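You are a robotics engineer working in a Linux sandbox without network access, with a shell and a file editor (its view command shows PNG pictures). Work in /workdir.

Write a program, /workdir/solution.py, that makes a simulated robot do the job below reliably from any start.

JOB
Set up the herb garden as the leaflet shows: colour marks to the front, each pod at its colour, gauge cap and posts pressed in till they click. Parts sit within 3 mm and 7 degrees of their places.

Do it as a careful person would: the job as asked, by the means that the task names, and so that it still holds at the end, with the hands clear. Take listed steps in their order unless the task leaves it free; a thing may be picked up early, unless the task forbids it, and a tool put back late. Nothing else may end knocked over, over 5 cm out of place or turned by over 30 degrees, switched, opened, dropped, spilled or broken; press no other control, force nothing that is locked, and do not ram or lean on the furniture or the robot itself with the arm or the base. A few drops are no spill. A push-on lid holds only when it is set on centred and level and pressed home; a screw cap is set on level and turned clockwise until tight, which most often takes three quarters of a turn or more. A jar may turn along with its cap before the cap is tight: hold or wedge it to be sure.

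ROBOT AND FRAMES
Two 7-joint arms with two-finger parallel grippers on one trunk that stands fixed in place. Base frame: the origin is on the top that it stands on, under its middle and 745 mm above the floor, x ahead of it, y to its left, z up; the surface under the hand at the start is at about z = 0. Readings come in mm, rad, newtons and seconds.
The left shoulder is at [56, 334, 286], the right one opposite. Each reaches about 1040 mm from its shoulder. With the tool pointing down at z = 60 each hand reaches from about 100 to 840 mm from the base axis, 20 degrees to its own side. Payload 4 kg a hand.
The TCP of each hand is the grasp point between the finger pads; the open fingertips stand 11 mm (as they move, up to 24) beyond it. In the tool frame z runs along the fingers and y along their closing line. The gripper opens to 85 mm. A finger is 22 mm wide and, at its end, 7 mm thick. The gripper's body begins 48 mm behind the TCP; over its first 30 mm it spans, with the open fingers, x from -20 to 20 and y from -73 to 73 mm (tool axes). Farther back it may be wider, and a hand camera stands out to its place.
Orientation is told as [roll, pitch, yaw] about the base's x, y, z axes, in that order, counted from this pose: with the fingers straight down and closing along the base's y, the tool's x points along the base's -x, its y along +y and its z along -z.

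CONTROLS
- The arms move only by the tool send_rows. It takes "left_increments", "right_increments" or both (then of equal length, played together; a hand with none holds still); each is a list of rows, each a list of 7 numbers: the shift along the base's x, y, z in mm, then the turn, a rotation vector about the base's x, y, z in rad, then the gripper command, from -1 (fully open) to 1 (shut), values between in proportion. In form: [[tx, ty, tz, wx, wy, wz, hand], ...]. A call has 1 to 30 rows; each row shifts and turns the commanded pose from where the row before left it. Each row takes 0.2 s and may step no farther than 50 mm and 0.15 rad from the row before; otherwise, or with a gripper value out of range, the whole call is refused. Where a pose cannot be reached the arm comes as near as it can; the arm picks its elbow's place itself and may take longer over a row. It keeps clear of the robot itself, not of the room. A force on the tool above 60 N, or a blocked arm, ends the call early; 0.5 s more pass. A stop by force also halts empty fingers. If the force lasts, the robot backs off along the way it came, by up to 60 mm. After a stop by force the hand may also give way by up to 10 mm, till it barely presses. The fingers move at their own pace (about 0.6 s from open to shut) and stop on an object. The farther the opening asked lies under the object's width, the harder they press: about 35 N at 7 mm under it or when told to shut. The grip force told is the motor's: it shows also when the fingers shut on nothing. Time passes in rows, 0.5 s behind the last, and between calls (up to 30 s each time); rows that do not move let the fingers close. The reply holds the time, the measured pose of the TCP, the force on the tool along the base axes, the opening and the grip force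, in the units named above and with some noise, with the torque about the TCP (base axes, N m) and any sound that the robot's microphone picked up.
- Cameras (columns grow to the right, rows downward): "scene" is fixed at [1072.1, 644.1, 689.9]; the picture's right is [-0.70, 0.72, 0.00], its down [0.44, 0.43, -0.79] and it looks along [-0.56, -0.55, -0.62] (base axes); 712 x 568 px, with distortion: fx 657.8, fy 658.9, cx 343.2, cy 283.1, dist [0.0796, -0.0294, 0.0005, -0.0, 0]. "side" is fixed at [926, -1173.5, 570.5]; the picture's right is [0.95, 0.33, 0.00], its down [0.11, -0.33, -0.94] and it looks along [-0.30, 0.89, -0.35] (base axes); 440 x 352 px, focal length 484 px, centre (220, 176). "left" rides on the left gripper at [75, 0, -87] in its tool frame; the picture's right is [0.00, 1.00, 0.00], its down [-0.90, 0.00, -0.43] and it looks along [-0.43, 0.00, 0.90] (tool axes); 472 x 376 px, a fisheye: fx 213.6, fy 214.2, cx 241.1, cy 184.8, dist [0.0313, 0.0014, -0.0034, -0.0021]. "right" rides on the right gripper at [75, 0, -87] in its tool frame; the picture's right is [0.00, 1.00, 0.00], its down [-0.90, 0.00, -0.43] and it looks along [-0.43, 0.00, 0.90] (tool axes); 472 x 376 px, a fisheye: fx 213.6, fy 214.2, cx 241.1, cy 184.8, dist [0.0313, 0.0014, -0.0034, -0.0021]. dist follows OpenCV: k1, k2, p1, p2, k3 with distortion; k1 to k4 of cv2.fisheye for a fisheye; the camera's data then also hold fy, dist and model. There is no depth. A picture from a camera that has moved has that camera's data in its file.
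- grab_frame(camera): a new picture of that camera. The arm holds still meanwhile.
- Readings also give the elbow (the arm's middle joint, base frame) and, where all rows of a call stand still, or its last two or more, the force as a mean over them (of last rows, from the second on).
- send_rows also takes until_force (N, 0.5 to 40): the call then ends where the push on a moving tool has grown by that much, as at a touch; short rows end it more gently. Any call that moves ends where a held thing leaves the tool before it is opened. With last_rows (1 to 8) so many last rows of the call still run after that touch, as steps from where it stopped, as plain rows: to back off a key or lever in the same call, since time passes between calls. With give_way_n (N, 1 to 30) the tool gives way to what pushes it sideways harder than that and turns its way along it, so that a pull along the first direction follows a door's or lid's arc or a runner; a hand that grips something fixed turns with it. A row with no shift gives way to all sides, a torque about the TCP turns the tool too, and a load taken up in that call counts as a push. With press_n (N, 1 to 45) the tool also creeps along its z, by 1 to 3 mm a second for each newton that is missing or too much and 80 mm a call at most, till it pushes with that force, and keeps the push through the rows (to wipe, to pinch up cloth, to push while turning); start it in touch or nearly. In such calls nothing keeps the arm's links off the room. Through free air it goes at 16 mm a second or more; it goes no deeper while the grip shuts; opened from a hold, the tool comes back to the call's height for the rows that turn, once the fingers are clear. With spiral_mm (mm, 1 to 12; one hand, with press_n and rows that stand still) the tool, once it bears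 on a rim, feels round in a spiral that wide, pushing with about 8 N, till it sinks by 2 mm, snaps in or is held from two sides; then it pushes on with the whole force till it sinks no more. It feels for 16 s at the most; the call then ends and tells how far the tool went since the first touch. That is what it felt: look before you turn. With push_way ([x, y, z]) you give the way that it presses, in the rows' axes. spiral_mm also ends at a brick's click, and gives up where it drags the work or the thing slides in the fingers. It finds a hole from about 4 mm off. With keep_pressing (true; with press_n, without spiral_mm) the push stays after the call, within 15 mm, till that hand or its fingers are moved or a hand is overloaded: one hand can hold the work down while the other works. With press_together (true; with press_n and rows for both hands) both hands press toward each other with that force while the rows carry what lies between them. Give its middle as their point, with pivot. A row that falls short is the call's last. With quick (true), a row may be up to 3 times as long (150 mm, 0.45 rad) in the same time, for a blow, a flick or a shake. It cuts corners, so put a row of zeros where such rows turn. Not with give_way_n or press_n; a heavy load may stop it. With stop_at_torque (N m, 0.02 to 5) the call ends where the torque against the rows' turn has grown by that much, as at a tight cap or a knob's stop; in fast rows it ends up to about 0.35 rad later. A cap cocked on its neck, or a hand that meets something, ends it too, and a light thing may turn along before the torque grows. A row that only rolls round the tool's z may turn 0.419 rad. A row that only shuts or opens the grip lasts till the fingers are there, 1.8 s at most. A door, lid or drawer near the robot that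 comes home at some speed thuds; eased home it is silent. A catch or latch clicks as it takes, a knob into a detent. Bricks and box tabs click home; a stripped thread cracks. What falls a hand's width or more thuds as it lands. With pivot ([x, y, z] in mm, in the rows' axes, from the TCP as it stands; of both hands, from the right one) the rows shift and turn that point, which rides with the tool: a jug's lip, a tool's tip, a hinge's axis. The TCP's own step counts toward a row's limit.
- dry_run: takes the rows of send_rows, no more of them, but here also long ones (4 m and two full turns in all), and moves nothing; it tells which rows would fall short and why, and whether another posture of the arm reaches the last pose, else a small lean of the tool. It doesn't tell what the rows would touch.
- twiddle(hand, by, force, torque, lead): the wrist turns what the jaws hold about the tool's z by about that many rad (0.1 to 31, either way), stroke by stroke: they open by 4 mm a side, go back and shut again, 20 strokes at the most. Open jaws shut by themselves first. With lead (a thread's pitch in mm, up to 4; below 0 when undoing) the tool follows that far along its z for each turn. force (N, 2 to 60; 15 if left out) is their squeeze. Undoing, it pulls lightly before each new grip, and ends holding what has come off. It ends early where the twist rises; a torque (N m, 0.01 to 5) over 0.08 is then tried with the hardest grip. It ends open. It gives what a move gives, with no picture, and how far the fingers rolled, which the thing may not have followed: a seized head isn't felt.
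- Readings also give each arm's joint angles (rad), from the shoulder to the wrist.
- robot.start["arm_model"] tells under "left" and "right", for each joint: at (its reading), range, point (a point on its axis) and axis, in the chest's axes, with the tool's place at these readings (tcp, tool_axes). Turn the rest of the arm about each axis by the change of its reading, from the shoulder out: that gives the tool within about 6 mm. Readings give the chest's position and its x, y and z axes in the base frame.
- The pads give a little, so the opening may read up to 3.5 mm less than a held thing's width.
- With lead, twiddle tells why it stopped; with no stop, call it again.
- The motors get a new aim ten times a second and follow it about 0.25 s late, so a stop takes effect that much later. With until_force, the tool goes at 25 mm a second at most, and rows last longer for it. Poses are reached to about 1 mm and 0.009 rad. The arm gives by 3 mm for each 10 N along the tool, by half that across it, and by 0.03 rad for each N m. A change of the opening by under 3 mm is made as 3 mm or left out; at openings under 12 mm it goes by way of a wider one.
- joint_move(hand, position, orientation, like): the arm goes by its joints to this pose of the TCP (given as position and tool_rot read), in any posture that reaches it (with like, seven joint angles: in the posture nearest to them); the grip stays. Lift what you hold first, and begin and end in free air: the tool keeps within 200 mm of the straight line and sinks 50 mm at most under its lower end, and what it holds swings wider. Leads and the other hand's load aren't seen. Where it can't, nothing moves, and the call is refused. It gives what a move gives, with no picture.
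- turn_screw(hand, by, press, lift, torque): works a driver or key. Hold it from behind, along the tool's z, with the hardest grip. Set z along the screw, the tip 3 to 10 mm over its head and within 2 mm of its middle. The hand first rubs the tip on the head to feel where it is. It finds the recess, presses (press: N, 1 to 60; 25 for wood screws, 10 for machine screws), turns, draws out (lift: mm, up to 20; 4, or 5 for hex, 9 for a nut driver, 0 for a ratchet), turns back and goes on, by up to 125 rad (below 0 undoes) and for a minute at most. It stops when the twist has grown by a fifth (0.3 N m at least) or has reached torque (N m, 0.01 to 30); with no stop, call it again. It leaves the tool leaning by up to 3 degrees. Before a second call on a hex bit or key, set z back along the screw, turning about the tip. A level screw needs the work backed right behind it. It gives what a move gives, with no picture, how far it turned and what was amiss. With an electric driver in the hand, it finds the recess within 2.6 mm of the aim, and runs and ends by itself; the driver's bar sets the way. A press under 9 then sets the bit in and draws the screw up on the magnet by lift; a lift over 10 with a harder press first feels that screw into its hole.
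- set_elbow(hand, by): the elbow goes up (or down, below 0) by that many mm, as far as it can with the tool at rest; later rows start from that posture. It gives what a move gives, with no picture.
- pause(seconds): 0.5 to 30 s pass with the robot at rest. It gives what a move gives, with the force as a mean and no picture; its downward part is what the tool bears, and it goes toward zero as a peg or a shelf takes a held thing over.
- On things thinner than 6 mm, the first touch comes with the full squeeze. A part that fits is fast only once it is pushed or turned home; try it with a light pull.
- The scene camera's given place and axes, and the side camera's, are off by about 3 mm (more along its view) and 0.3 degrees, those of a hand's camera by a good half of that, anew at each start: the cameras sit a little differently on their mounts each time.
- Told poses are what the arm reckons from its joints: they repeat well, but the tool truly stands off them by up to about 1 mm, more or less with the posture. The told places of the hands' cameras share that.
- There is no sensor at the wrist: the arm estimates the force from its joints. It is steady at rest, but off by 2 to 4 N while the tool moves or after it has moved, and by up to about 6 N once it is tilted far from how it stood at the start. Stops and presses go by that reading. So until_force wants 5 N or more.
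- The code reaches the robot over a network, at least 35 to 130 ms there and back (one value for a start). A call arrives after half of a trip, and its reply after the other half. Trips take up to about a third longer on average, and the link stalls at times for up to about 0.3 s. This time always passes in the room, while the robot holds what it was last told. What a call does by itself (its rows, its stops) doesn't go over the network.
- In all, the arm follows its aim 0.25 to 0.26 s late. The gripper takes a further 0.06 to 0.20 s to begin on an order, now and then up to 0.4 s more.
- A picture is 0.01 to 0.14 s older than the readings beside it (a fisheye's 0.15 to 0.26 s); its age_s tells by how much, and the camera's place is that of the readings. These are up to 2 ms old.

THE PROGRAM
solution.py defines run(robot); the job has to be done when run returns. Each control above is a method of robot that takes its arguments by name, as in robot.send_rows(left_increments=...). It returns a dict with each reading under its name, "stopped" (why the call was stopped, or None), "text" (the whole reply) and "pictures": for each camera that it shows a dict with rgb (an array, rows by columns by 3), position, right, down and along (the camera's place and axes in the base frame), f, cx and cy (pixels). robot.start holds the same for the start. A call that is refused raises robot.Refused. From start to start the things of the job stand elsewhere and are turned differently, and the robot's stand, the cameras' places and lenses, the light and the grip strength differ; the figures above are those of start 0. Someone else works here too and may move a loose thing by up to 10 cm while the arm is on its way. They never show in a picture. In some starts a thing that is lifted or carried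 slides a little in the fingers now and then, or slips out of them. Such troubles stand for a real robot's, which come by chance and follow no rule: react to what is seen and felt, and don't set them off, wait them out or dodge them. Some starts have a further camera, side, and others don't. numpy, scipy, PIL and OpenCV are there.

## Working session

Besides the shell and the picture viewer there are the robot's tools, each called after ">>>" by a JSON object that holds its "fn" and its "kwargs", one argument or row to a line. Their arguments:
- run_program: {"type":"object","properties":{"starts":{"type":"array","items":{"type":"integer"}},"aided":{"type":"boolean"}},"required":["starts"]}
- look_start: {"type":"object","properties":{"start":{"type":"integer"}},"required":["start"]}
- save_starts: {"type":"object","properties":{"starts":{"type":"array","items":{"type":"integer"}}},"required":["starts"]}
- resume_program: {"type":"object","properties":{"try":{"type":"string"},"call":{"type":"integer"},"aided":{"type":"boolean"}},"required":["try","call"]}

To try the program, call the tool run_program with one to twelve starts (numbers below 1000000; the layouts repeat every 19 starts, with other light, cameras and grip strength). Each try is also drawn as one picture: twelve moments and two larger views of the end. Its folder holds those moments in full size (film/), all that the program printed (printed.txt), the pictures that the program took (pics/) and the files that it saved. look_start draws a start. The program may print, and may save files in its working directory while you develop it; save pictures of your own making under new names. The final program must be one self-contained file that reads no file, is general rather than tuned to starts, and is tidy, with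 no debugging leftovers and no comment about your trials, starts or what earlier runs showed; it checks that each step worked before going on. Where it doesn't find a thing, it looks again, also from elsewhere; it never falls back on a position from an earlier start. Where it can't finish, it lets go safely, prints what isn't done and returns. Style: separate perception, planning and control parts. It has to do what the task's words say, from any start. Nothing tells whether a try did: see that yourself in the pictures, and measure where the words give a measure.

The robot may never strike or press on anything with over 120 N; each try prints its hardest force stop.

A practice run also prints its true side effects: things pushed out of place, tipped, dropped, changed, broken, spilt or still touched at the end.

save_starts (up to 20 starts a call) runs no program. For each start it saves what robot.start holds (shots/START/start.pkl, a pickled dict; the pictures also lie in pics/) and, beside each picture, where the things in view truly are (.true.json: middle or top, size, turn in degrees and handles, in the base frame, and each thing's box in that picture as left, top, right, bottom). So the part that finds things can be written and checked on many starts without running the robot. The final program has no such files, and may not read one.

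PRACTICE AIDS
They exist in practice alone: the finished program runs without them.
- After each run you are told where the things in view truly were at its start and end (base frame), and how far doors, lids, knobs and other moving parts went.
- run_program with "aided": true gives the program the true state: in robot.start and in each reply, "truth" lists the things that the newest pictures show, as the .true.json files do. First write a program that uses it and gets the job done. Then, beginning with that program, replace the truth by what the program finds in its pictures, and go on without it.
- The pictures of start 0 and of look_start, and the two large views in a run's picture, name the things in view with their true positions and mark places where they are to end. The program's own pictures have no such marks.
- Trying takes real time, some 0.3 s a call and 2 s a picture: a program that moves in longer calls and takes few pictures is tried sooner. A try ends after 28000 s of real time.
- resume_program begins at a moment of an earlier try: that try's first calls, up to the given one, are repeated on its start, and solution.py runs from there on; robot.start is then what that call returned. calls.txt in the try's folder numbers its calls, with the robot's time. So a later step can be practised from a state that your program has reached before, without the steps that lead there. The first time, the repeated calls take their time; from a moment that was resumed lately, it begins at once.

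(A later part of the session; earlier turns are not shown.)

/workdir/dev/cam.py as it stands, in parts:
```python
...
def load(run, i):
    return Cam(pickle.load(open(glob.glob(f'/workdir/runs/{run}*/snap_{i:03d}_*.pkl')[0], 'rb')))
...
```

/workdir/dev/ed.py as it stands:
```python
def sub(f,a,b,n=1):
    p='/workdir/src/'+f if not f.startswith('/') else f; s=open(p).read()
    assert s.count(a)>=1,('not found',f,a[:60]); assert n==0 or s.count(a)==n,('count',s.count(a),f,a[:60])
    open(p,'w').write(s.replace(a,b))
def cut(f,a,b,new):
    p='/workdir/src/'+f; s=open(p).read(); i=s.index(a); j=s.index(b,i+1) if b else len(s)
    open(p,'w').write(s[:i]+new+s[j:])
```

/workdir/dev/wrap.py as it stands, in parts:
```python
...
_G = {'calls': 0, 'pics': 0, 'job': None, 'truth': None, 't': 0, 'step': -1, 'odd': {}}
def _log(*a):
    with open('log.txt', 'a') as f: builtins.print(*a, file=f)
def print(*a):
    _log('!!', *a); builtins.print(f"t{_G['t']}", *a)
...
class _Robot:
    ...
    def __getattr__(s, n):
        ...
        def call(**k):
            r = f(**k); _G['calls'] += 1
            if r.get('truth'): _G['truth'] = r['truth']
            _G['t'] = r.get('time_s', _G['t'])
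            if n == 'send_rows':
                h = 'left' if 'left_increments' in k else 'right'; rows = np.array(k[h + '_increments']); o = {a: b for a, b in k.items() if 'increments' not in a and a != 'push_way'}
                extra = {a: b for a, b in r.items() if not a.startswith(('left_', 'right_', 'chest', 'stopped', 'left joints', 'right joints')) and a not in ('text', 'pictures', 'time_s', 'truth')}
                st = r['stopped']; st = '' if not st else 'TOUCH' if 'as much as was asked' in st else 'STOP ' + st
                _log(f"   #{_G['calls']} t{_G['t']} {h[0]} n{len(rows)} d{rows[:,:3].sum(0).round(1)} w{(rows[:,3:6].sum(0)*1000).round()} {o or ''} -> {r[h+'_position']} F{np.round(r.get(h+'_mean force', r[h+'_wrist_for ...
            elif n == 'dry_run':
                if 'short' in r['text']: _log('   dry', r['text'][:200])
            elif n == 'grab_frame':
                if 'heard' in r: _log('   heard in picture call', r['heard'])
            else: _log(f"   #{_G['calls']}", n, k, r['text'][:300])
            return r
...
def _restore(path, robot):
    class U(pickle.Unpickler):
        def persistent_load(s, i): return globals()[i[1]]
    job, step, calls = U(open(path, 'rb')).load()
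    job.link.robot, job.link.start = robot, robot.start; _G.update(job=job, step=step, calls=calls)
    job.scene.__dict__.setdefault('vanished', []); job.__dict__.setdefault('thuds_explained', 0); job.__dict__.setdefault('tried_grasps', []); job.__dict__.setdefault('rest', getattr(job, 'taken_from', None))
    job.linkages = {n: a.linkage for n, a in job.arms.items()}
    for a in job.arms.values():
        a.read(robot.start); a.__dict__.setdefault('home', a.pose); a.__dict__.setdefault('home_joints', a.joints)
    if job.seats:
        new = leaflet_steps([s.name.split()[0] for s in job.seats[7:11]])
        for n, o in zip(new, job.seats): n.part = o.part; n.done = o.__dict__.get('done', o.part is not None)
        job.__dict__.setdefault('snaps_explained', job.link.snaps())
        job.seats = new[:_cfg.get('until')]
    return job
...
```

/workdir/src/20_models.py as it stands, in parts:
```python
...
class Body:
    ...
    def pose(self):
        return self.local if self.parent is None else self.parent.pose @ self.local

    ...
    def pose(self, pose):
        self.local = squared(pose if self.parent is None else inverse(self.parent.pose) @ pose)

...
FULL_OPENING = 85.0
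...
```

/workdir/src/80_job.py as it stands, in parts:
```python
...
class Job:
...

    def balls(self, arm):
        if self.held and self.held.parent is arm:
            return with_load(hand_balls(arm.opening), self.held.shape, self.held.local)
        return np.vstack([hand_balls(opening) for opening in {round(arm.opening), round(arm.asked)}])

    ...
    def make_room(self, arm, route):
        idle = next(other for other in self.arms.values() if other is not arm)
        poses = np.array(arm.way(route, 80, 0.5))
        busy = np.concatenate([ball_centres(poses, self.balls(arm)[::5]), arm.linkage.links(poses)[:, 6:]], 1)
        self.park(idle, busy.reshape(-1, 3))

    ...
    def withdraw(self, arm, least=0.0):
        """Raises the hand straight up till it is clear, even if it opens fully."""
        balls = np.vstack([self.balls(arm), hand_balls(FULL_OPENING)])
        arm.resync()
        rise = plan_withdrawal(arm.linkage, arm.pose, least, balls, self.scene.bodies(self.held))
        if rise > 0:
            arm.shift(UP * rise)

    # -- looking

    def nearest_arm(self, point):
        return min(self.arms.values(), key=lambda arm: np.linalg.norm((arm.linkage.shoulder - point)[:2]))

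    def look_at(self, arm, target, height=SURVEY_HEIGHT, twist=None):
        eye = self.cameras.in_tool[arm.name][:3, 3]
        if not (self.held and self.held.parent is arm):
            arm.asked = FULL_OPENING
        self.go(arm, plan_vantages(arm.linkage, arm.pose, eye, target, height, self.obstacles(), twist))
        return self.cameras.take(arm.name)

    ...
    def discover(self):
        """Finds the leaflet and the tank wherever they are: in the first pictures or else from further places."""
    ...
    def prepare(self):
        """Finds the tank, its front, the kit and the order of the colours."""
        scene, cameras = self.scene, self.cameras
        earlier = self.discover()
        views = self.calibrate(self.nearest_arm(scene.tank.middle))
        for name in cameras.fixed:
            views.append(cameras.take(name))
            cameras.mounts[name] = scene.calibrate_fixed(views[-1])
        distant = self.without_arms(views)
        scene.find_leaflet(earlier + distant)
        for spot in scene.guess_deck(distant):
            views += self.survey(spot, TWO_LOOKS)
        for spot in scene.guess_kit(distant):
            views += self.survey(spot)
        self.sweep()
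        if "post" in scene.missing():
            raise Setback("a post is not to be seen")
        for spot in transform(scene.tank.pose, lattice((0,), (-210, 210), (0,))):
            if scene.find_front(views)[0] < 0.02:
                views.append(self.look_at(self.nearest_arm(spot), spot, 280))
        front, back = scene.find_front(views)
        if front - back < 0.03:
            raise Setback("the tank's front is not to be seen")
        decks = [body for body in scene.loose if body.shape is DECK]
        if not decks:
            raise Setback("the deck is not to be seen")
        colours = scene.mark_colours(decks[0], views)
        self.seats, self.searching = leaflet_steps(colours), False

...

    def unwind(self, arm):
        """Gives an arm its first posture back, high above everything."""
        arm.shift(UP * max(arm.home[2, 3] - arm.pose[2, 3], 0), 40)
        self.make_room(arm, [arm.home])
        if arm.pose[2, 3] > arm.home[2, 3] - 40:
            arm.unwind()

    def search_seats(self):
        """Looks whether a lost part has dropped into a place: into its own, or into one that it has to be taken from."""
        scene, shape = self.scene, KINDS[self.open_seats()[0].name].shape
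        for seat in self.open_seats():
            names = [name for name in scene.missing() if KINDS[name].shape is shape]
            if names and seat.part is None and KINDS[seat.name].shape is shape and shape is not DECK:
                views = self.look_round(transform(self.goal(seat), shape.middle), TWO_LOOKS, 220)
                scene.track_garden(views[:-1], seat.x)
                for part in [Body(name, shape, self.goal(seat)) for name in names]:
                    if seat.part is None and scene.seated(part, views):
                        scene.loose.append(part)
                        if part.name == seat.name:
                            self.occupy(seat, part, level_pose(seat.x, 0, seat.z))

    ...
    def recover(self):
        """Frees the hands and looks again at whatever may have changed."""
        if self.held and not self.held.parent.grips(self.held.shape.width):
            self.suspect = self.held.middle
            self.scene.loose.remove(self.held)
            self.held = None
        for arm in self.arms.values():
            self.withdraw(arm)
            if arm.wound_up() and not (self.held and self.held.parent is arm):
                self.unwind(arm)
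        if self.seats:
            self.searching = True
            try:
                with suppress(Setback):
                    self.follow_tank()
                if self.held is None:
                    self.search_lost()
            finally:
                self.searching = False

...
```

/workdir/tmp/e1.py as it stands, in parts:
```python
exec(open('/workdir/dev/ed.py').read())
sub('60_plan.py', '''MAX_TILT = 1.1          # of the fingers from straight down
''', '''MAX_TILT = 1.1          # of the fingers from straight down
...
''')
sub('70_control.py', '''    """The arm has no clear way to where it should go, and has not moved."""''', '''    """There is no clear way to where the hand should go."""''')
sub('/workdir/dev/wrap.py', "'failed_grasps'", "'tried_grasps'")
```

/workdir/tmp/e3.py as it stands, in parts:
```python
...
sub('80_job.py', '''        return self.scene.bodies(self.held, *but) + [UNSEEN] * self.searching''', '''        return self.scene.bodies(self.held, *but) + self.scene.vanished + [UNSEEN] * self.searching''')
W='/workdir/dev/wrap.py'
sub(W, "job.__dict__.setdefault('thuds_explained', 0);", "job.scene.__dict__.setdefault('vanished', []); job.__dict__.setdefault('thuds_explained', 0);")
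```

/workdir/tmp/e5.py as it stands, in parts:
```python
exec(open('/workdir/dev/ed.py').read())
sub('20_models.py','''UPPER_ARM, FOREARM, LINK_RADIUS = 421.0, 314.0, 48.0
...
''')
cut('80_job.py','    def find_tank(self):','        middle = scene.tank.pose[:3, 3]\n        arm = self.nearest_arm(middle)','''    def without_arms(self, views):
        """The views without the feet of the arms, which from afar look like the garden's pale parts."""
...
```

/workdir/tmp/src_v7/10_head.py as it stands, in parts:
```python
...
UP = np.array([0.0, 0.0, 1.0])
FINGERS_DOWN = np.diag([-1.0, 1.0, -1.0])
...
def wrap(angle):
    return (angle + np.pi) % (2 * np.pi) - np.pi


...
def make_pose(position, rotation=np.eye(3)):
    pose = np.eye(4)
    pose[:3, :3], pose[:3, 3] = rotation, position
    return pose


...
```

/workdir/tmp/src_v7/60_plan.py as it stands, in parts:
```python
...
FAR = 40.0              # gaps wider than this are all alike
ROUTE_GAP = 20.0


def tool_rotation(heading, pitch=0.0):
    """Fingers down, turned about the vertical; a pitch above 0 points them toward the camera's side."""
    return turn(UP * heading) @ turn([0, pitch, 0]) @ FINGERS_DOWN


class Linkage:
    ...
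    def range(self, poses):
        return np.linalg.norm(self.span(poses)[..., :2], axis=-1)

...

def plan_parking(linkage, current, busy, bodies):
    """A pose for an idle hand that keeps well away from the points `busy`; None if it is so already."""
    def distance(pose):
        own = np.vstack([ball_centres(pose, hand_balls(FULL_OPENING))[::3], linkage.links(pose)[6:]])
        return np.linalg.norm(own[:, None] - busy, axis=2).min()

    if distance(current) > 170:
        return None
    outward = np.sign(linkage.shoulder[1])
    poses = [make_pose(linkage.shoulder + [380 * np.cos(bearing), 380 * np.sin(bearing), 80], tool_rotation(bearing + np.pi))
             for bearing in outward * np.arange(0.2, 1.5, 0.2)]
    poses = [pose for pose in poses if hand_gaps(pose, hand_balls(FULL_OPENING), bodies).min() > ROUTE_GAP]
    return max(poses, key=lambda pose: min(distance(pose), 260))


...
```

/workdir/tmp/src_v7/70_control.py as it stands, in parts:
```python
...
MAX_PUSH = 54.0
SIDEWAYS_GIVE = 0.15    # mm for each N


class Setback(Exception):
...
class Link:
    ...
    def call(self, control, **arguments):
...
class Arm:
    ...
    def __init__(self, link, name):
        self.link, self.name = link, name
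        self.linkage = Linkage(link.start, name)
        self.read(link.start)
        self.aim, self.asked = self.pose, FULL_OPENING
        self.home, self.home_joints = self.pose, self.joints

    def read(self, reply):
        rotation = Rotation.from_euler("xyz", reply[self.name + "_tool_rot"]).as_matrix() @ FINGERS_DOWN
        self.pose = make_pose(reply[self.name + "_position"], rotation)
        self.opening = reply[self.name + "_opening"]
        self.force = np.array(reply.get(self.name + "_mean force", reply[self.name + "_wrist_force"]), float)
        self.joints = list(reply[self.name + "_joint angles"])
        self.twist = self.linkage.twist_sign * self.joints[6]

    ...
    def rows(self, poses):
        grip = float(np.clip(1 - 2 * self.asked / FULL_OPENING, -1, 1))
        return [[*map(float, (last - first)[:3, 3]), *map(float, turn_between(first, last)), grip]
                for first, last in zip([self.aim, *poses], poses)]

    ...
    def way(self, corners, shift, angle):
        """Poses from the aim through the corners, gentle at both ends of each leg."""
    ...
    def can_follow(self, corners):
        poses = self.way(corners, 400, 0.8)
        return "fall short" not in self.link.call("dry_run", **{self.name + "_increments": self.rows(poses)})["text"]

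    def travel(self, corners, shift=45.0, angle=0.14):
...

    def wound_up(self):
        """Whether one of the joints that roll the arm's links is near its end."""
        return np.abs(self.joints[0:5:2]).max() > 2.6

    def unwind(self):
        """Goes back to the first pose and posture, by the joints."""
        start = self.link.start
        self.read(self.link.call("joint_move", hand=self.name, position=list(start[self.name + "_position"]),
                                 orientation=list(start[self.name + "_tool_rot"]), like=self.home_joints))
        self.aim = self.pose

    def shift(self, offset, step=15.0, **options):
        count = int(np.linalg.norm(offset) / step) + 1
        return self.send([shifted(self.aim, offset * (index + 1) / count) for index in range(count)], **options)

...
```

```bash
cd /workdir && cat > dev/t28.py <<'EOF'
import pickle,os,numpy as np,sys
np.set_printoptions(precision=2,suppress=True,linewidth=200)
lo=int(sys.argv[1]) if len(sys.argv)>1 else 0
for i in sorted(int(d) for d in os.listdir('shots')):
    if i<lo: continue
    s=pickle.load(open(f'shots/{i}/start.pkl','rb'))
    print(i,len(s['pictures']),' | '.join(f"{np.round(s[h+'_position']).astype(int).tolist()} {np.round(s[h+'_joint angles'],1).tolist()}".replace(' ','') for h in('left','right')))
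if not lo: print(s['arm_model']['left']['range'])
EOF
python dev/t28.py
```

```text
0 4 [451,303,366][-0.8,0.5,-1.4,1.4,0.5,1.6,2.6] | [456,-65,364][0.4,0.4,-0.3,1.2,0.1,1.6,2.5]
1 4 [455,298,347][-0.7,0.4,-1.2,1.5,0.4,1.5,2.7] | [443,-124,325][0.0,0.4,-0.7,1.4,0.2,1.4,2.4]
2 4 [404,219,318][-0.1,0.2,-0.5,1.7,0.1,1.3,2.7] | [425,-176,367][-0.2,0.3,-0.9,1.4,0.2,1.5,2.5]
3 4 [357,289,365][-1.0,0.6,-1.9,1.7,0.6,1.7,2.2] | [453,-78,320][0.4,0.4,-0.3,1.3,0.1,1.4,2.5]
4 4 [500,362,281][0.7,0.5,1.2,1.6,-0.5,1.4,-2.6] | [367,-85,360][0.5,0.2,-0.3,1.5,0.1,1.5,2.4]
5 4 [510,364,301][0.5,0.4,0.9,1.5,-0.4,1.4,-2.7] | [454,-70,272][0.3,0.5,-0.4,1.4,0.2,1.3,2.4]
6 4 [448,308,344][-0.8,0.4,-1.3,1.5,0.4,1.5,2.7] | [454,-75,345][0.4,0.4,-0.3,1.3,0.1,1.5,2.5]
7 4 [481,474,331][0.1,0.3,0.6,1.4,-0.2,1.4,-2.6] | [375,-29,282][0.7,0.3,-0.1,1.5,0.0,1.3,2.4]
8 4 [435,324,321][-0.7,0.3,-1.0,1.6,0.2,1.4,2.9] | [458,-46,362][0.5,0.4,-0.2,1.1,0.1,1.6,2.4]
9 4 [423,463,272][0.2,0.3,0.7,1.7,-0.2,1.2,-2.6] | [376,-5,373][0.8,0.3,-0.0,1.2,0.0,1.6,2.3]
10 4 [501,356,322][0.6,0.5,1.1,1.4,-0.4,1.5,-2.7] | [456,-55,279][0.5,0.4,-0.2,1.4,0.1,1.3,2.5]
11 4 [392,240,356][-0.2,0.1,-0.5,1.6,0.1,1.4,2.8] | [456,-55,280][0.4,0.4,-0.2,1.4,0.1,1.3,2.4]
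12 4 [465,283,367][-0.6,0.4,-1.2,1.4,0.4,1.6,2.6] | [372,-57,317][0.6,0.3,-0.2,1.5,0.0,1.4,2.4]
13 4 [433,155,339][-0.1,0.3,-0.7,1.5,0.2,1.4,2.5] | [428,-169,329][-0.2,0.3,-0.8,1.5,0.2,1.4,2.5]
14 4 [449,305,293][-0.8,0.7,-1.5,1.6,0.7,1.5,2.4] | [440,-137,342][-0.0,0.3,-0.7,1.4,0.2,1.5,2.5]
15 4 [391,242,336][-0.8,0.6,-1.7,1.7,0.6,1.6,2.2] | [365,-91,360][0.4,0.2,-0.3,1.5,0.1,1.5,2.4]
16 4 [456,-66,374][0.8,0.6,0.0,0.7,-0.0,1.8,2.4] | [500,-572,280][-0.1,0.5,0.7,1.3,-0.3,1.4,-2.4]
17 4 [463,285,374][-0.6,0.4,-1.2,1.4,0.4,1.6,2.6] | [372,-58,328][0.6,0.3,-0.2,1.5,0.1,1.4,2.4]
18 4 [467,278,350][-0.6,0.5,-1.2,1.4,0.4,1.6,2.6] | [365,-92,369][0.4,0.2,-0.3,1.5,0.1,1.5,2.4]
19 4 [402,222,333][-0.7,0.5,-1.5,1.6,0.5,1.5,2.3] | [374,-47,340][0.6,0.3,-0.2,1.4,0.1,1.4,2.4]
20 4 [399,230,353][-0.2,0.1,-0.6,1.6,0.1,1.4,2.8] | [366,-84,369][0.4,0.2,-0.3,1.4,0.1,1.5,2.4]
21 4 [494,227,292][-0.3,0.5,-0.9,1.5,0.4,1.4,2.6] | [443,-126,274][0.1,0.4,-0.6,1.6,0.2,1.3,2.4]
22 4 [395,235,336][-0.2,0.1,-0.6,1.6,0.1,1.4,2.8] | [364,-93,348][0.4,0.2,-0.3,1.5,0.1,1.4,2.4]
23 4 [381,257,320][-0.1,0.1,-0.3,1.8,0.0,1.3,2.9] | [448,-102,284][0.1,0.4,-0.6,1.5,0.2,1.3,2.4]
24 4 [461,288,325][-0.7,0.5,-1.2,1.5,0.4,1.5,2.6] | [450,-95,302][0.2,0.4,-0.5,1.4,0.2,1.4,2.4]
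25 4 [436,324,314][-0.9,0.7,-1.6,1.6,0.7,1.6,2.4] | [448,-107,302][0.1,0.4,-0.6,1.4,0.2,1.4,2.4]
26 4 [536,507,279][0.1,0.6,0.8,1.3,-0.4,1.4,-2.4] | [376,-25,293][0.7,0.3,-0.1,1.5,0.0,1.3,2.4]
27 4 [467,410,302][0.2,0.3,0.6,1.6,-0.2,1.3,-2.8] | [375,-34,308][0.7,0.3,-0.1,1.5,0.0,1.3,2.4]
28 4 [428,406,324][0.8,0.4,1.4,1.7,-0.4,1.4,-2.5] | [373,-48,352][0.6,0.3,-0.2,1.4,0.0,1.5,2.4]
29 4 [478,405,337][0.3,0.3,0.7,1.5,-0.2,1.4,-2.8] | [375,-33,298][0.7,0.3,-0.1,1.5,0.0,1.3,2.4]
30 4 [331,178,371][0.5,-0.0,-0.0,1.7,0.0,1.5,2.6] | [366,-85,356][0.4,0.2,-0.3,1.5,0.1,1.5,2.4]
31 4 [344,707,288][-1.1,0.4,-0.2,1.4,0.1,1.3,-2.3] | [455,-74,350][0.4,0.4,-0.3,1.2,0.1,1.5,2.5]
32 4 [439,139,344][0.1,0.3,-0.5,1.4,0.2,1.5,2.5] | [418,-190,323][-0.4,0.3,-1.0,1.6,0.3,1.4,2.5]
33 4 [465,282,320][-0.6,0.4,-1.1,1.5,0.4,1.4,2.6] | [454,-69,270][0.3,0.5,-0.4,1.4,0.2,1.3,2.4]
34 4 [470,274,300][-0.7,0.6,-1.3,1.5,0.6,1.5,2.4] | [444,-119,285][0.1,0.4,-0.6,1.5,0.2,1.3,2.4]
35 4 [455,-69,375][0.8,0.6,0.0,0.7,-0.0,1.8,2.4] | [449,-537,371][-0.0,0.3,0.7,1.3,-0.2,1.6,-2.4]
36 4 [464,284,298][-0.7,0.5,-1.2,1.6,0.5,1.4,2.6] | [440,-136,305][0.0,0.4,-0.7,1.5,0.2,1.4,2.5]
37 4 [454,299,277][-0.8,0.6,-1.3,1.7,0.5,1.4,2.5] | [448,-105,303][0.2,0.4,-0.6,1.4,0.2,1.4,2.4]
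41 4 [479,319,301][-0.8,0.6,-1.3,1.5,0.6,1.5,2.5] | [362,-104,368][0.4,0.2,-0.3,1.5,0.0,1.5,2.4]
53 4 [458,293,285][2.3,-0.8,1.5,1.7,0.8,1.6,2.3] | [450,-93,292][0.2,0.4,-0.5,1.4,0.2,1.3,2.4]
55 4 [472,376,286][2.1,-0.9,1.4,1.6,0.9,1.7,2.4] | [453,-77,334][0.3,0.4,-0.3,1.3,0.1,1.5,2.5]
59 4 [354,128,373][0.2,0.1,-0.4,1.5,0.1,1.5,2.5] | [489,-238,279][-0.5,0.5,-1.1,1.5,0.5,1.4,2.5]
60 4 [487,395,320][0.6,0.4,1.2,1.5,-0.4,1.5,-2.6] | [451,-87,283][0.2,0.4,-0.5,1.4,0.2,1.3,2.4]
61 4 [565,389,273][0.3,0.6,0.7,1.3,-0.4,1.4,-2.7] | [374,-47,331][0.6,0.3,-0.2,1.5,0.1,1.4,2.4]
62 4 [481,402,323][0.4,0.3,0.8,1.5,-0.2,1.4,-2.7] | [535,-94,275][0.2,0.6,-0.5,1.2,0.3,1.4,2.5]
63 4 [363,281,340][2.1,-0.6,1.2,1.8,0.6,1.6,2.2] | [446,-112,313][0.1,0.4,-0.6,1.4,0.2,1.4,2.4]
64 4 [504,487,306][0.3,0.5,1.0,1.4,-0.4,1.5,-2.4] | [375,-27,361][0.8,0.3,0.0,1.3,-0.0,1.5,2.4]
65 4 [502,375,291][0.5,0.4,0.9,1.5,-0.3,1.4,-2.7] | [375,-16,345][0.8,0.3,0.0,1.4,-0.0,1.5,2.4]
66 4 [483,400,342][0.6,0.4,1.2,1.4,-0.4,1.5,-2.6] | [376,-2,348][0.8,0.3,0.0,1.3,-0.0,1.5,2.3]
67 4 [478,406,283][0.6,0.5,1.2,1.6,-0.5,1.4,-2.5] | [373,-47,348][0.6,0.3,-0.1,1.4,0.0,1.5,2.4]
68 4 [378,261,372][2.1,-0.6,1.2,1.6,0.5,1.7,2.2] | [442,-126,344][0.1,0.3,-0.5,1.4,0.2,1.5,2.5]
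69 4 [404,219,330][-0.6,0.3,-1.2,1.6,0.3,1.4,2.5] | [446,-113,321][0.1,0.4,-0.6,1.4,0.2,1.4,2.4]
70 4 [433,156,329][-0.3,0.4,-1.1,1.5,0.4,1.5,2.4] | [414,-200,359][-0.5,0.4,-1.3,1.5,0.4,1.5,2.4]
71 4 [461,287,314][-0.7,0.5,-1.2,1.5,0.4,1.4,2.6] | [451,-91,287][0.2,0.4,-0.5,1.4,0.2,1.3,2.4]
72 4 [414,352,295][2.0,-0.7,1.3,1.8,0.7,1.6,2.4] | [367,-82,366][0.5,0.2,-0.3,1.4,0.1,1.5,2.4]
73 4 [459,-32,375][0.7,0.6,0.0,0.9,-0.0,1.7,2.4] | [340,-519,374][-0.3,0.1,0.3,1.6,-0.0,1.5,-2.5]
74 4 [397,233,371][-0.2,0.1,-0.5,1.5,0.1,1.5,2.8] | [361,-106,363][0.3,0.2,-0.4,1.5,0.1,1.5,2.4]
75 4 [374,268,374][2.1,-0.6,1.2,1.7,0.5,1.7,2.3] | [438,-139,341][-0.0,0.3,-0.7,1.4,0.2,1.5,2.5]
76 4 [401,224,293][-0.7,0.5,-1.5,1.7,0.5,1.4,2.2] | [453,-74,353][0.4,0.4,-0.3,1.2,0.1,1.5,2.5]
[[-3.05433, 3.05433], [-2.19911, 2.19911], [-3.05433, 3.05433], [0.03491, 2.53073], [-3.05433, 3.05433], [-2.04204, 2.04204], [-3.05433, 3.05433]]
```

```bash
cd /workdir && awk '/== deck/{f=1} /== float/{f=0} f' runs/019_start54/log.txt | sed -E 's/  +/ /g; s/\[ /[/g' | cut -c1-190 | head -120
```

```text
== deck 0 t55.7 cpu 27
 choose 48 deck [89. -631. 25.] lean 0.00 right pitch 0.0 cost 3.0 to [370. -381. 63.] lean 0.00
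 #34 t67.0 r n16 d[-449.3 -312.6 -164.8] w[-2. -2. -1949.] -> [98.5, -593.9, 117.2] F[0.4 -0.5 0.5] o85.1/0.0 
 pic 14 right #35
 refine True deck edge 0.76 [88.9 -629.9 13.4] yaw 134.60 tilt [-2. -1.]
 #37 t68.9 r n4 d[-10. -35.4 -37.9] w[4. -3. 1.] -> [89.0, -630.1, 79.4] F[0.6 -0.4 -0.9] o39.5/0.1 
 pic 15 right #38
 refine True deck edge 0.75 [88.8 -629.8 13.5] yaw 134.58 tilt [-4. -3.]
 #39 t71.3 r n7 d[0. 0. -32.4] w[0. 0. 0.] {'until_force': 8.0} -> [89.5, -629.8, 47.3] F[1.4 -0.5 0.1] o39.5/0.2 
 #40 t72.5 r n1 d[0. 0. 0.] w[0. 0. 0.] -> [89.5, -629.7, 47.1] F[1.5 -0.4 0.3] o25.8/24.7 
 #41 t73.8 r n3 d[0. 0. 25.] w[0. 0. 0.] -> [89.7, -630.1, 72.7] F[1.4 0.3 -1.9] o25.8/24.3 
 #43 t77.8 r n16 d[281.8 249.4 53. ] w[-4. 7. 2.] -> [371.0, -380.0, 125.2] F[1.8 -0.3 -2. ] o25.8/24.5 
 pic 16 right #44
 true held - belief, tool axes [-0.9 -0.3 1.6] tilt 0 vs 0.2
 pic 17 scene #45
 true held - belief, tool axes [-0.9 -0.3 1.6] tilt 0 vs 0.2
 held 0.86 moved [-0.1 0.1 -0.3] [0. -2. -1.]
 garden True 0.92/0.91/433 [371.1 -381.1 0. ] yaw 134.98 tilt [-0. -0.]
 #46 t80.8 r n2 d[0.4 -0.3 -11.8] w[-0. -0. 5.] -> [371.9, -381.2, 113.1] F[1.3 -0.8 -1.9] o25.8/25.0 
 #47 t81.9 r n2 d[-0.5 0.2 -3.3] w[-0. 0. -2.] -> [370.5, -381.5, 110.3] F[1.1 -0.6 -1.2] o25.8/24.7 
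 #48 t83.0 r n2 d[0.5 0.4 -1.4] w[0. -0. -2.] -> [371.6, -380.1, 108.7] F[0. -0.8 -1.5] o25.8/24.4 
 #49 t84.0 r n2 d[-0.3 -0.6 -0.2] w[-0. -0. 6.] -> [372.0, -381.0, 108.2] F[0.1 -0.9 -1.8] o25.8/24.6 
 #50 t85.1 r n2 d[-0.5 0. 0.1] w[0. 0. -3.] -> [371.1, -381.5, 108.6] F[1.3 -0.8 -1.8] o25.8/25.0 
 part in tank frame [-0.3 0.5 75.2] yaw 0.19 tilt [-0. 6.] 1.01
 #51 t86.4 r n4 d[0. 0. -15.2] w[0. 0. 0.] {'until_force': 8.0} -> [370.9, -381.5, 105.0] F[1.3 -0.6 0.4] o25.8/24.6 TOUCH 
 part in tank frame [-0.2 0.6 71.6] yaw 0.19 tilt [2. 7.] 1.0
 pic 18 right #52
 true held - belief, tool axes [-0.3 -0.8 1.7] tilt 0 vs 0.3
 pic 19 scene #53
 true held - belief, tool axes [-0.3 -0.8 1.7] tilt 0 vs 0.3
 held 0.93 moved [-0.4 -0.5 0. ] [-0. -1. 2.]
 #54 t98.7 r n3 d[0. 0. 0.] w[0. 0. 0.] {'press_n': 10, 'spiral_mm': 4} -> [365.9, -377.4, 98.5] F[1.1 0. 6.2] o25.8/24.8 STOP stopped in row 3 (right hand): it sank and bears again, or is h
 part in tank frame [7. 1.7 65.1] yaw 1.42 tilt [-27. -24.] 
 pic 20 right #55
 ODD tank [368.0, -375.0, 35.0] yaw 136.0 tilt 0 true - belief [-3. 6. -0.]
 true held - belief, tool axes [0.3 0.1 -0.7] tilt 5 vs 2.1 SLID
 pic 21 scene #56
 true held - belief, tool axes [0.3 0.1 -0.7] tilt 5 vs 2.1 SLID
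 held 0.68 moved [1.1 -0. -2.1] [-2. 61. 13.]
 #57 t101.7 r n2 d[0. 0. 20.] w[0. 0. 0.] -> [365.8, -378.3, 119.0] F[1.3 0.2 -2.3] o25.8/24.5 
 #59 t103.1 r n3 d[4.6 -4.5 2.9] w[58. -53. -14.] -> [370.5, -382.1, 121.3] F[1.4 -0.6 -2.4] o25.8/24.5 
 pic 22 right #60
 true held - belief, tool axes [0.3 0.5 1.3] tilt 1 vs 0.2
 pic 23 scene #61
 true held - belief, tool axes [0.3 0.5 1.3] tilt 1 vs 0.2
 held 0.92 moved [0.1 0.1 -0.2] [0. 1. -2.]
 garden True 0.88/0.86/388 [369.4 -376.4 -0. ] yaw 135.90 tilt [-0. -0.]
 #62 t106.4 r n3 d[-0.9 5.2 -15.7] w[4. -2. 14.] -> [369.9, -377.8, 105.6] F[1.4 0.4 -1.5] o25.8/24.5 
 #63 t107.5 r n2 d[-0.7 0.1 0.2] w[0. -0. 0.] -> [369.6, -376.5, 106.1] F[1.1 0.2 -1.8] o25.8/24.2 
 #64 t108.5 r n2 d[-0.5 -0.8 -0.1] w[0. -0. -0.] -> [368.8, -377.8, 106.0] F[0.9 0.2 -2.1] o25.8/24.3 
 part in tank frame [0.1 0.3 75.1] yaw 0.09 tilt [-0. 7.] 0.49
 #65 t109.8 r n4 d[0. 0. -15.1] w[0. 0. 0.] {'until_force': 8.0} -> [368.7, -377.8, 102.4] F[1.3 -0.5 0.5] o25.8/24.8 TOUCH 
 part in tank frame [0.1 0.3 71.5] yaw 0.09 tilt [-0. 7.] 1.0
 pic 24 right #66
 true held - belief, tool axes [-0.2 -0. 1.5] tilt 0 vs 0.4
 pic 25 scene #67
 true held - belief, tool axes [-0.2 -0. 1.5] tilt 0 vs 0.4
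 held 0.93 moved [-0.1 -0.1 -0.1] [0. 1. 2.]
 #68 t120.0 r n3 d[0. 0. 0.] w[0. 0. 0.] {'press_n': 10, 'spiral_mm': 4} -> [369.9, -377.5, 98.5] F[0.3 -0. 5.6] o25.8/24.7 STOP stopped in row 3 (right hand): it sank and bears again, or is
 part in tank frame [-1.5 -0.7 67.7] yaw 0.16 tilt [31. 2.] 
 pic 26 right #69
 true held - belief, tool axes [-0.3 0.6 1.3] tilt 2 vs 1.8
 pic 27 scene #70
 true held - belief, tool axes [-0.3 0.6 1.3] tilt 2 vs 1.8
 held 0.92 moved [-0. 0.1 -0.1] [1. -1. 3.]
 #71 t122.9 r n2 d[0. 0. 20.] w[0. 0. 0.] -> [369.5, -377.0, 118.6] F[0.6 -0.1 -1.2] o25.8/24.3 
 #73 t127.0 r n16 d[-281.7 -253.2 -49. ] w[23. 20. -24.] -> [88.0, -630.3, 69.1] F[0.4 -0.8 -1.2] o25.8/24.9 
 #74 t129.1 r n6 d[0. 0. -28.] w[0. 0. 0.] {'until_force': 8.0} -> [88.0, -630.9, 44.3] F[0.4 -1.1 0.4] o25.8/24.4 TOUCH 
 #75 t130.2 r n1 d[0. 0. 0.] w[0. 0. 0.] -> [88.0, -630.9, 44.3] F[0.4 -1.5 0.1] o35.3/0.1 
 #76 t131.4 r n3 d[0. 0. 39.5] w[0. 0. 0.] -> [87.9, -630.5, 84.2] F[0.9 -0.1 -1.3] o35.3/0.0 
!! Setback: the deck does not go in.
== recover t131.4
 saved state 1 at call 76
 #78 t136.1 r n19 d[270.5 259.3 198. ] w[-53. -23. 1353.] -> [358.9, -371.4, 281.9] F[0.7 -1.1 -1.4] o84.7/0.0 
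 pic 28 right #79
 pic 29 scene #80
 garden True 0.93/0.91/1021 [368.2 -376.1 0.8] yaw 135.85 tilt [0. -0.]
== deck 0 t136.1 cpu 38
 choose 48 deck [89. -630. 25.] lean 0.00 right pitch 0.0 cost 3.0 to [368. -376. 63.] lean 0.00
 #82 t140.6 r n13 d[-335. -275.6 -164.7] w[-0. -4. 724.] -> [23.3, -647.6, 117.2] F[0.9 0.3 -1.3] o84.7/0.2 
 pic 30 right #83
 refine True deck edge 0.76 [88.2 -631.2 13.7] yaw 134.32 tilt [1. 1.]
 #85 t142.5 r n4 d[64.7 16.1 -37.5] w[-2. 6. -0.] -> [88.6, -630.9, 79.9] F[2.3 -1.2 -1.5] o40.3/0.0 
 pic 31 right #86
 refine True deck edge 0.75 [88.1 -631.2 13.9] yaw 134.29 tilt [-2. -0.]
 #87 t144.9 r n7 d[0. 0. -32.4] w[0. 0. 0.] {'until_force': 8.0} -> [88.4, -631.3, 47.6] F[1.4 -0.7 0.4] o40.3/0.0 
 #88 t146.0 r n1 d[0. 0. 0.] w[0. 0. 0.] -> [88.4, -631.0, 47.5] F[1.3 -0.7 0.6] o25.8/24.9 
 #89 t147.2 r n3 d[0. 0. 25.] w[0. 0. 0.] -> [88.6, -631.6, 73.3] F[0.5 -0.4 -1.5] o25.8/25.0 
 #91 t151.3 r n16 d[280.4 255. 52.2] w[2. 5. 24.] -> [368.4, -376.3, 125.0] F[0.9 0.4 -1.9] o25.8/24.9 
 pic 32 right #92
 true held - belief, tool axes [0.1 -2.1 1.4] tilt 0 vs 0.1
 pic 33 scene #93
 true held - belief, tool axes [0.1 -2.1 1.4] tilt 0 vs 0.1
 held 0.83 moved [0.1 -0.3 0.1] [1. -0. 0.]
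 garden True 0.92/0.91/434 [369.2 -377.8 0. ] yaw 135.87 tilt [-0. -0.]
 #94 t154.4 r n2 d[0.5 -0. -11.3] w[-0. -0. 5.] -> [369.5, -376.7, 113.3] F[0.8 -0.8 -2.3] o25.8/24.6 
 #95 t155.5 r n2 d[0. -0.9 -3.1] w[-0. 0. -0.] -> [368.8, -377.0, 110.0] F[0.3 -0.4 -2.2] o25.8/24.2 
 #96 t156.6 r n2 d[0.5 -0.7 -0.8] w[0. 0. 0.] -> [369.9, -377.7, 109.3] F[0.4 -0.4 -2.3] o25.8/24.1 
 part in tank frame [-0. -0.5 75.5] yaw 0.05 tilt [-1. 1.] 0.65
 #97 t157.9 r n4 d[0. 0. -15.5] w[0. 0. 0.] {'until_force': 8.0} -> [369.0, -377.8, 105.2] F[0.4 -0.1 -1.5] o25.8/25.0 TOUCH 
 part in tank frame [0.5 0.2 71.4] yaw 0.05 tilt [-1. 1.] 1.0
 pic 34 right #98
 true held - belief, tool axes [0. -0.8 1.5] tilt 0 vs 0.0
 pic 35 scene #99
 true held - belief, tool axes [0. -0.8 1.5] tilt 0 vs 0.0
 held 0.85 moved [0.1 0. -0.1] [-0. 1. 0.]
 #100 t173.7 r n3 d[0. 0. 0.] w[0. 0. 0.] {'press_n': 10, 'spiral_mm': 4} -> [364.1, -376.6, 93.6] F[0.2 -0. 5.2] o25.8/24.5 STOP stopped in row 3 (right hand): it sank and bears again, or i
 part in tank frame [4.6 2.6 59.9] yaw 1.23 tilt [7. 5.] 
 #101 t174.7 r n1 d[0. 0. 0.] w[0. 0. 0.] -> [364.0, -376.6, 93.5] F[-0.1 -0.8 -0.7] o35.3/0.0 
 #102 t175.9 r n3 d[0. 0. 36.4] w[0. 0. 0.] -> [363.8, -376.8, 130.0] F[0.4 0.2 -1.2] o35.3/0.2 
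 pic 36 right #103
 pic 37 scene #104
 garden True 0.74/0.71/952 [364.4 -378. 0.8] yaw 134.69 tilt [-0. 1.]
 seated True deck colour None edge [0.65, 0.65] 0.94/0.80/725 [0.2 -0.1 62.8] yaw 0.04 tilt [-2. -13.]
 saved state 2 at call 104
```

```bash
cd /workdir && python - <<'EOF'
import glob,re,collections
st=collections.defaultdict(lambda: collections.Counter())
for f in sorted(glob.glob('runs/01[369]_*/log.txt')):
    t=open(f).read()
    for blk in t.split('\n== ')[1:]:
        name=blk.split()[0]
        if name in('green','purple','yellow','red'): name='pod'
        if name in('recover','review'): continue
        st[name]['n']+=1; w=blk.count('spiral_mm'); st[name][f'w{w}']+=1
        for m in re.findall(r'!! Setback: (.*)',blk): st[name][m]+=1
        if name=='deck' and w: print(f.split('/')[1], w, re.findall(r'part in tank frame \[([^\]]*)\] yaw (\S+)',blk))
for k,v in st.items(): print(k,dict(v))
EOF
```

```text
013_start22 2 [(' 0.2  0.2 76. ', '0.07'), ('-0.6  1.1 69.7', '0.07'), ('10.   3.1 64.8', '-1.21'), (' 0.3 -0.1 74.7', '-0.06'), ('-0.3  0.2 69.9', '0.04'), (' 1.1  5.3 66.6', '0.50')]
013_start22 1 [(' 0.6 -0.4 74.7', '0.04'), (' 0.3 -0.  69.9', '0.04'), (' 0.1  1.9 61.9', '-1.36')]
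013_start24 1 [(' 0.4  0.4 77. ', '-0.02'), (' 0.3 -0.5 70. ', '-0.02'), ('-2.   1.2 61. ', '0.05')]
013_start25 1 [(' 0.4 -0.3 75.9', '-0.08'), (' 0.2 -1.1 70.4', '-0.19'), ('-1.2  1.  61.6', '-0.32')]
013_start26 1 [('-0.5  0.4 74.6', '0.27'), ('-0.5  1.5 66.6', '0.32'), ('-1.7  0.5 61.5', '-0.45')]
013_start27 1 [('-0.3  0.1 76. ', '0.07'), ('-1.2  1.  66.3', '0.13'), ('-2.2 -1.7 59. ', '-0.77')]
013_start28 1 [('-0.3  0.2 75. ', '0.11'), (' 0.9  0.2 66. ', '0.05'), ('-1.5  1.4 60. ', '-0.66')]
013_start30 1 [(' 0.3 -0.  75.5', '0.04'), ('-0.5  0.4 66.4', '-0.08'), ('-0.2 -3.3 59.2', '3.47')]
013_start32 1 [(' 0.4  0.2 75.6', '0.11'), (' 0.8  0.1 66.4', '0.10'), ('-0.2  1.7 60.3', '-0.55')]
013_start33 1 [('-0.2  0.  75.4', '-0.07'), (' 0.2  0.2 65.7', '-0.07'), (' 1.5 -1.8 59.2', '-1.03')]
016_start34 1 [('-0.1 -0.1 75.4', '-0.23'), (' 0.2 -0.8 70.2', '-0.23'), (' 0.6  1.5 61.7', '-0.17')]
016_start36 1 [(' 0.3  0.5 75.9', '-0.04'), (' 1.4 -0.4 66.4', '-0.15'), (' 1.4  0.5 61.8', '-3.63')]
016_start37 1 [('-0.5 -0.2 76.5', '0.02'), ('-1.   0.5 66. ', '-0.27'), (' 0.5  0.8 60.1', '0.73')]
016_start38 1 [('-0.2 -0.2 74.9', '-0.04'), ('-1.  -0.5 66.4', '-0.05'), ('-2.9 -0.8 60.5', '0.64')]
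016_start39 1 [(' 0.   0.  75.3', '-0.19'), (' 0.8 -0.4 66.5', '-0.08'), ('-1.9 -1.9 61.6', '0.72')]
016_start41 1 [('-0.1  0.3 75.4', '0.17'), (' 0.5 -0.4 70.5', '0.17'), (' 1.8  1.2 64.4', '-1.09'), ('-0.6 -0.3 75.3', '0.01'), ('-0.7  0.2 62.4', '-0.11')]
016_start42 1 [('-0.  -0.1 75.9', '-0.21'), (' 0.9 -0.1 70.7', '-0.21'), ('-1.5  0.1 62.3', '0.57')]
016_start44 1 [('-0.4 -0.1 74.9', '0.08'), ('-0.  -0.9 66.2', '0.08'), ('-2.5  2.1 60.4', '0.37')]
016_start45 1 [(' 0.1 -0.2 75.5', '0.06'), (' 1.1  0.8 66.1', '0.00'), ('-2.7  2.3 60.3', '-0.65')]
016_start46 1 [('-0.2  0.4 76.2', '-0.04'), ('-0.4  1.  66. ', '-0.04'), ('-6.4 -5.6 60.2', '-4.90')]
019_start47 1 [('-0.   0.5 74.9', '0.36'), ('-0.5  0.5 69.2', '0.36'), (' 0.6 -5.1 55.3', '-0.99')]
019_start48 1 [('-0.2 -0.1 75.5', '0.06'), (' 0.3  0.3 66.5', '0.06'), (' 0.3 -7.5 60.5', '3.02')]
019_start50 1 [(' 0.  -0.3 74.8', '0.17'), ('-1.1 -0.6 66.1', '0.18'), (' 3.7  4.3 61.6', '-0.77')]
019_start54 2 [('-0.3  0.5 75.2', '0.19'), ('-0.2  0.6 71.6', '0.19'), (' 7.   1.7 65.1', '1.42'), (' 0.1  0.3 75.1', '0.09'), (' 0.1  0.3 71.5', '0.09'), ('-1.5 -0.7 67.7', '0.16')]
019_start54 1 [('-0.  -0.5 75.5', '0.05'), (' 0.5  0.2 71.4', '0.05'), (' 4.6  2.6 59.9', '1.23')]
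019_start57 1 [(' 0.6 -0.5 76. ', '-0.18'), (' 0.2  0.5 66.1', '-0.24'), (' 3.4  1.2 59.6', '-0.91')]
deck {'n': 41, 'w2': 2, 'the deck does not go in.': 2, 'w1': 24, 'w0': 15, 'the right arm was stopped on its way.': 2, 'there is no way to bring a deck.': 3, 'the deck slipped out of the fingers.': 1}
float {'n': 33, 'w0': 33}
cap {'n': 33, 'w0': 32, 'w1': 1}
basket {'n': 143, 'w0': 141, 'the basket is not where it was.': 4, 'the basket slipped out of the fingers.': 1, 'w2': 1, 'the basket does not go in.': 1, 'w1': 1, 'no basket is to be seen.': 6}
pod {'n': 128, 'w0': 128}
dome {'n': 130, 'w0': 116, 'w1': 14, 'the dome is not where it was.': 2}
post {'n': 69, 'w0': 67, 'w1': 2, 'the post is not where it was.': 4, 'the left arm was stopped on its way.': 1}
lamp {'n': 32, 'w1': 2, 'w0': 30}
```

```bash
cd /workdir && cat > tmp/e7.py <<'EOF'
exec(open('/workdir/dev/ed.py').read())
cut('70_control.py','    def wound_up','    def shift','''    def wound_up(self):
        """Whether the joints that roll the arm's links are turned far, or a joint's end has just barred a way."""
        rolls = np.abs(self.joints[0:5:2])
        return self.cramped or rolls.max() > 2.4 or rolls[:2].sum() > 2.9

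    def unwind(self, pose):
        """Goes to a pose by the joints, into the posture that leaves them most room."""
        angles = Rotation.from_matrix(pose[:3, :3] @ FINGERS_DOWN.T).as_euler("xyz")
        self.read(self.link.call("joint_move", hand=self.name, position=pose[:3, 3].tolist(), orientation=angles.tolist(),
                                 like=EASY_POSTURE))
        self.aim, self.cramped = self.pose, False

''')
sub('70_control.py','''        self.aim, self.asked = self.pose, FULL_OPENING
        self.home, self.home_joints = self.pose, self.joints
''','''        self.aim, self.asked, self.cramped = self.pose, FULL_OPENING, False
''')
sub('70_control.py','''        poses = self.way(corners, 400, 0.8)
        return "fall short" not in self.link.call("dry_run", **{self.name + "_increments": self.rows(poses)})["text"]
''','''        verdict = self.link.call("dry_run", **{self.name + "_increments": self.rows(self.way(corners, 400, 0.8))})["text"]
        self.cramped = "fall short" in verdict and "at its end" in verdict
        return "fall short" not in verdict
''')
sub('70_control.py','''SIDEWAYS_GIVE = 0.15    # mm for each N
''','''SIDEWAYS_GIVE = 0.15    # mm for each N
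EASY_POSTURE = [0.0, 0.4, 0.0, 1.3, 0.0, 1.5, 0.0]
''')
sub('60_plan.py','''def plan_parking(''','''def plan_unwinding(linkage, current):
    """A pose near the current one, so high that the arm can change its posture there."""
    bearing, reach = linkage.bearing(current), np.clip(linkage.range(current), 380, 480)
    position = linkage.shoulder + reach * np.array([np.cos(bearing), np.sin(bearing), 0])
    return make_pose([*position[:2], UNWINDING_HEIGHT], tool_rotation(bearing + np.pi))


def plan_parking(''')
sub('60_plan.py','''ROUTE_GAP = 20.0
''','''ROUTE_GAP = 20.0
UNWINDING_HEIGHT = 410.0
''')
cut('80_job.py','    def unwind(self, arm):','    def search_seats','')
sub('80_job.py','''    # -- looking
''','''    def free_arms(self):
        """Takes both hands clear, and gives a wound-up arm an easy posture if its hand is empty."""
        for arm in self.arms.values():
            self.withdraw(arm)
        for arm in self.arms.values():
            if arm.wound_up() and not self.carries(arm):
                goal = plan_unwinding(arm.linkage, arm.pose)
                arm.shift(UP * max(goal[2, 3] - arm.pose[2, 3], 0), 30)
                self.make_room(arm, [goal])
                if arm.pose[2, 3] > goal[2, 3] - 90:
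                    arm.unwind(goal)

    # -- looking
''')
sub('80_job.py','''        for arm in self.arms.values():
            self.withdraw(arm)
            if arm.wound_up() and not (self.held and self.held.parent is arm):
                self.unwind(arm)
''','''        self.free_arms()
''')
sub('80_job.py','''        earlier = self.discover()
''','''        earlier = self.discover()
        self.free_arms()
''')
sub('80_job.py','''    def balls(self, arm):
        if self.held and self.held.parent is arm:
''','''    def carries(self, arm):
        return self.held is not None and self.held.parent is arm

    def balls(self, arm):
        if self.carries(arm):
''')
sub('80_job.py','if not (self.held and self.held.parent is arm):','if not self.carries(arm):')
sub('80_job.py','        if self.held and self.held.parent is arm:\n','        if self.carries(arm):\n')
sub('/workdir/dev/wrap.py',"a.__dict__.setdefault('home', a.pose); a.__dict__.setdefault('home_joints', a.joints)","a.__dict__.setdefault('cramped', False)")
sub('/workdir/dev/wrap.py',"else: _log(f\"   #{_G['calls']}\", n, k, r['text'][:300])","else: _log(f\"   #{_G['calls']} t{_G['t']}\", n, k, r['stopped'], r[k['hand'] + '_position'], r[k['hand'] + '_joint angles'])")
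EOF
python tmp/e7.py; grep -n "home\b\|home_joints\|parent is arm" src/*.py; sed -n 1,136p src/10_head.py
```

```text
src/80_job.py:16:    done: bool = False      # once that has been pressed home or seen there
src/80_job.py:58:        return self.held is not None and self.held.parent is arm
src/80_job.py:410:        """Presses on the part's top with the shut fingers; tells whether it snapped home."""
"""Assembles the worktop herb garden in the leaflet's order.

Sections: geometry, models (parts and hand), perception, planning, control, job.
Units are mm, rad and N. A pose is a 4 x 4 matrix in the base frame. A part's
frame has its origin in the middle of its underside and z upward; the front of
the tank and of the deck is their -y side.
"""
import copy
from contextlib import suppress
from dataclasses import dataclass, field
from itertools import combinations, permutations, product

import cv2
import numpy as np
from scipy import ndimage
from scipy.spatial.transform import Rotation

# ---------------------------------------------------------------------------
# Geometry
# ---------------------------------------------------------------------------

UP = np.array([0.0, 0.0, 1.0])
FINGERS_DOWN = np.diag([-1.0, 1.0, -1.0])


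def unit(v):
    return v / (np.linalg.norm(v, axis=-1, keepdims=True) + 1e-12)


def wrap(angle):
    return (angle + np.pi) % (2 * np.pi) - np.pi


def turn(vector):
    return Rotation.from_rotvec(vector).as_matrix()


def turn_between(first, second):
    """Rotation vector that takes the orientation `first` to `second`."""
    return Rotation.from_matrix(second[:3, :3] @ first[:3, :3].T).as_rotvec()


def make_pose(position, rotation=np.eye(3)):
    pose = np.eye(4)
    pose[:3, :3], pose[:3, 3] = rotation, position
    return pose


def turned(vector):
    return make_pose([0, 0, 0], turn(vector))


def level_pose(x, y, z, yaw=0.0):
    return make_pose([x, y, z], turn(UP * yaw))


def inverse(pose):
    return make_pose(-pose[:3, :3].T @ pose[:3, 3], pose[:3, :3].T)


def squared(pose):
    """The pose without the rounding errors that products of poses pile up."""
    return make_pose(pose[:3, 3], Rotation.from_matrix(pose[:3, :3]).as_matrix())


def levelled(pose, z):
    return level_pose(pose[0, 3], pose[1, 3], z, yaw_of(pose))


def transform(pose, points):
    return np.asarray(points, float) @ pose[:3, :3].T + pose[:3, 3]


def shifted(pose, offset):
    return make_pose(pose[:3, 3] + offset, pose[:3, :3])


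def yaw_of(pose):
    return np.arctan2(pose[1, 0], pose[0, 0])


def lean_of(pose):
    return np.arccos(np.clip(pose[2, 2], -1, 1))


def heading_of(direction):
    return np.arctan2(direction[1], direction[0])


def lattice(*axes):
    """All combinations of the given coordinates, one point a row."""
    return np.stack(np.meshgrid(*axes, indexing="ij"), -1).reshape(-1, len(axes)).astype(float)


def circle(radius, z, x=0.0, y=0.0, count=48):
    angle = np.arange(count) * 2 * np.pi / count
    return np.stack([x + radius * np.cos(angle), y + radius * np.sin(angle), np.full(count, float(z))], 1)


def rectangle(length, width, z, x=0.0, y=0.0):
    return np.array([[x + a * length / 2, y + b * width / 2, z] for a, b in ((1, -1), (1, 1), (-1, 1), (-1, -1))])


def outside_distance(excess):
    """Signed distance from how far a point exceeds a solid's extents (last axis)."""
    return np.linalg.norm(np.maximum(excess, 0), axis=-1) + np.minimum(excess.max(-1), 0)


class Box:
    """A cuboid. `tone` is +1 for things lighter than what is round them, -1 for darker ones."""

    def __init__(self, length, width, bottom, top, tone=0):
        self.middle = np.array([0, 0, (bottom + top) / 2])
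        self.half = np.array([length, width, top - bottom]) / 2
        self.vertices = self.middle + self.half * lattice((-1, 1), (-1, 1), (-1, 1))
        self.tone = tone

    def distance(self, points):
        return outside_distance(np.abs(points - self.middle) - self.half)


class Lathe:
    """A convex solid of revolution, from (height, radius) pairs."""

    def __init__(self, *profile, tone=0):
        self.heights, self.radii = np.array(profile, float).T
        self.vertices = np.vstack([circle(radius, z) for z, radius in profile])
        self.tone = tone

    def distance(self, points):
        z = points[..., 2]
        radial = np.hypot(points[..., 0], points[..., 1]) - np.interp(z, self.heights, self.radii)
        axial = np.maximum(self.heights[0] - z, z - self.heights[-1])
        return outside_distance(np.stack([radial, axial], -1))
```

```bash
cd /workdir && cat > tmp/e8.py <<'EOF'
exec(open('/workdir/dev/ed.py').read())
cut('80_job.py','    def free_arms','    # -- looking','''    def unwind(self, arm):
        goal = plan_unwinding(arm.linkage, arm.pose)
        arm.shift(UP * max(goal[2, 3] - arm.pose[2, 3], 0), 30)
        self.make_room(arm, [goal])
        if arm.pose[2, 3] > goal[2, 3] - 90:
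            arm.unwind(goal)

    def free_arms(self):
        """Takes both hands clear, and gives a wound-up arm an easy posture if its hand is empty."""
        for arm in self.arms.values():
            self.withdraw(arm)
        for arm in self.arms.values():
            if arm.wound_up() and not self.carries(arm):
                with suppress(Setback):
                    self.unwind(arm)

''')
EOF
python tmp/e8.py; dev/build.sh dev/wrap.py
```

```text
2420 solution.py
```

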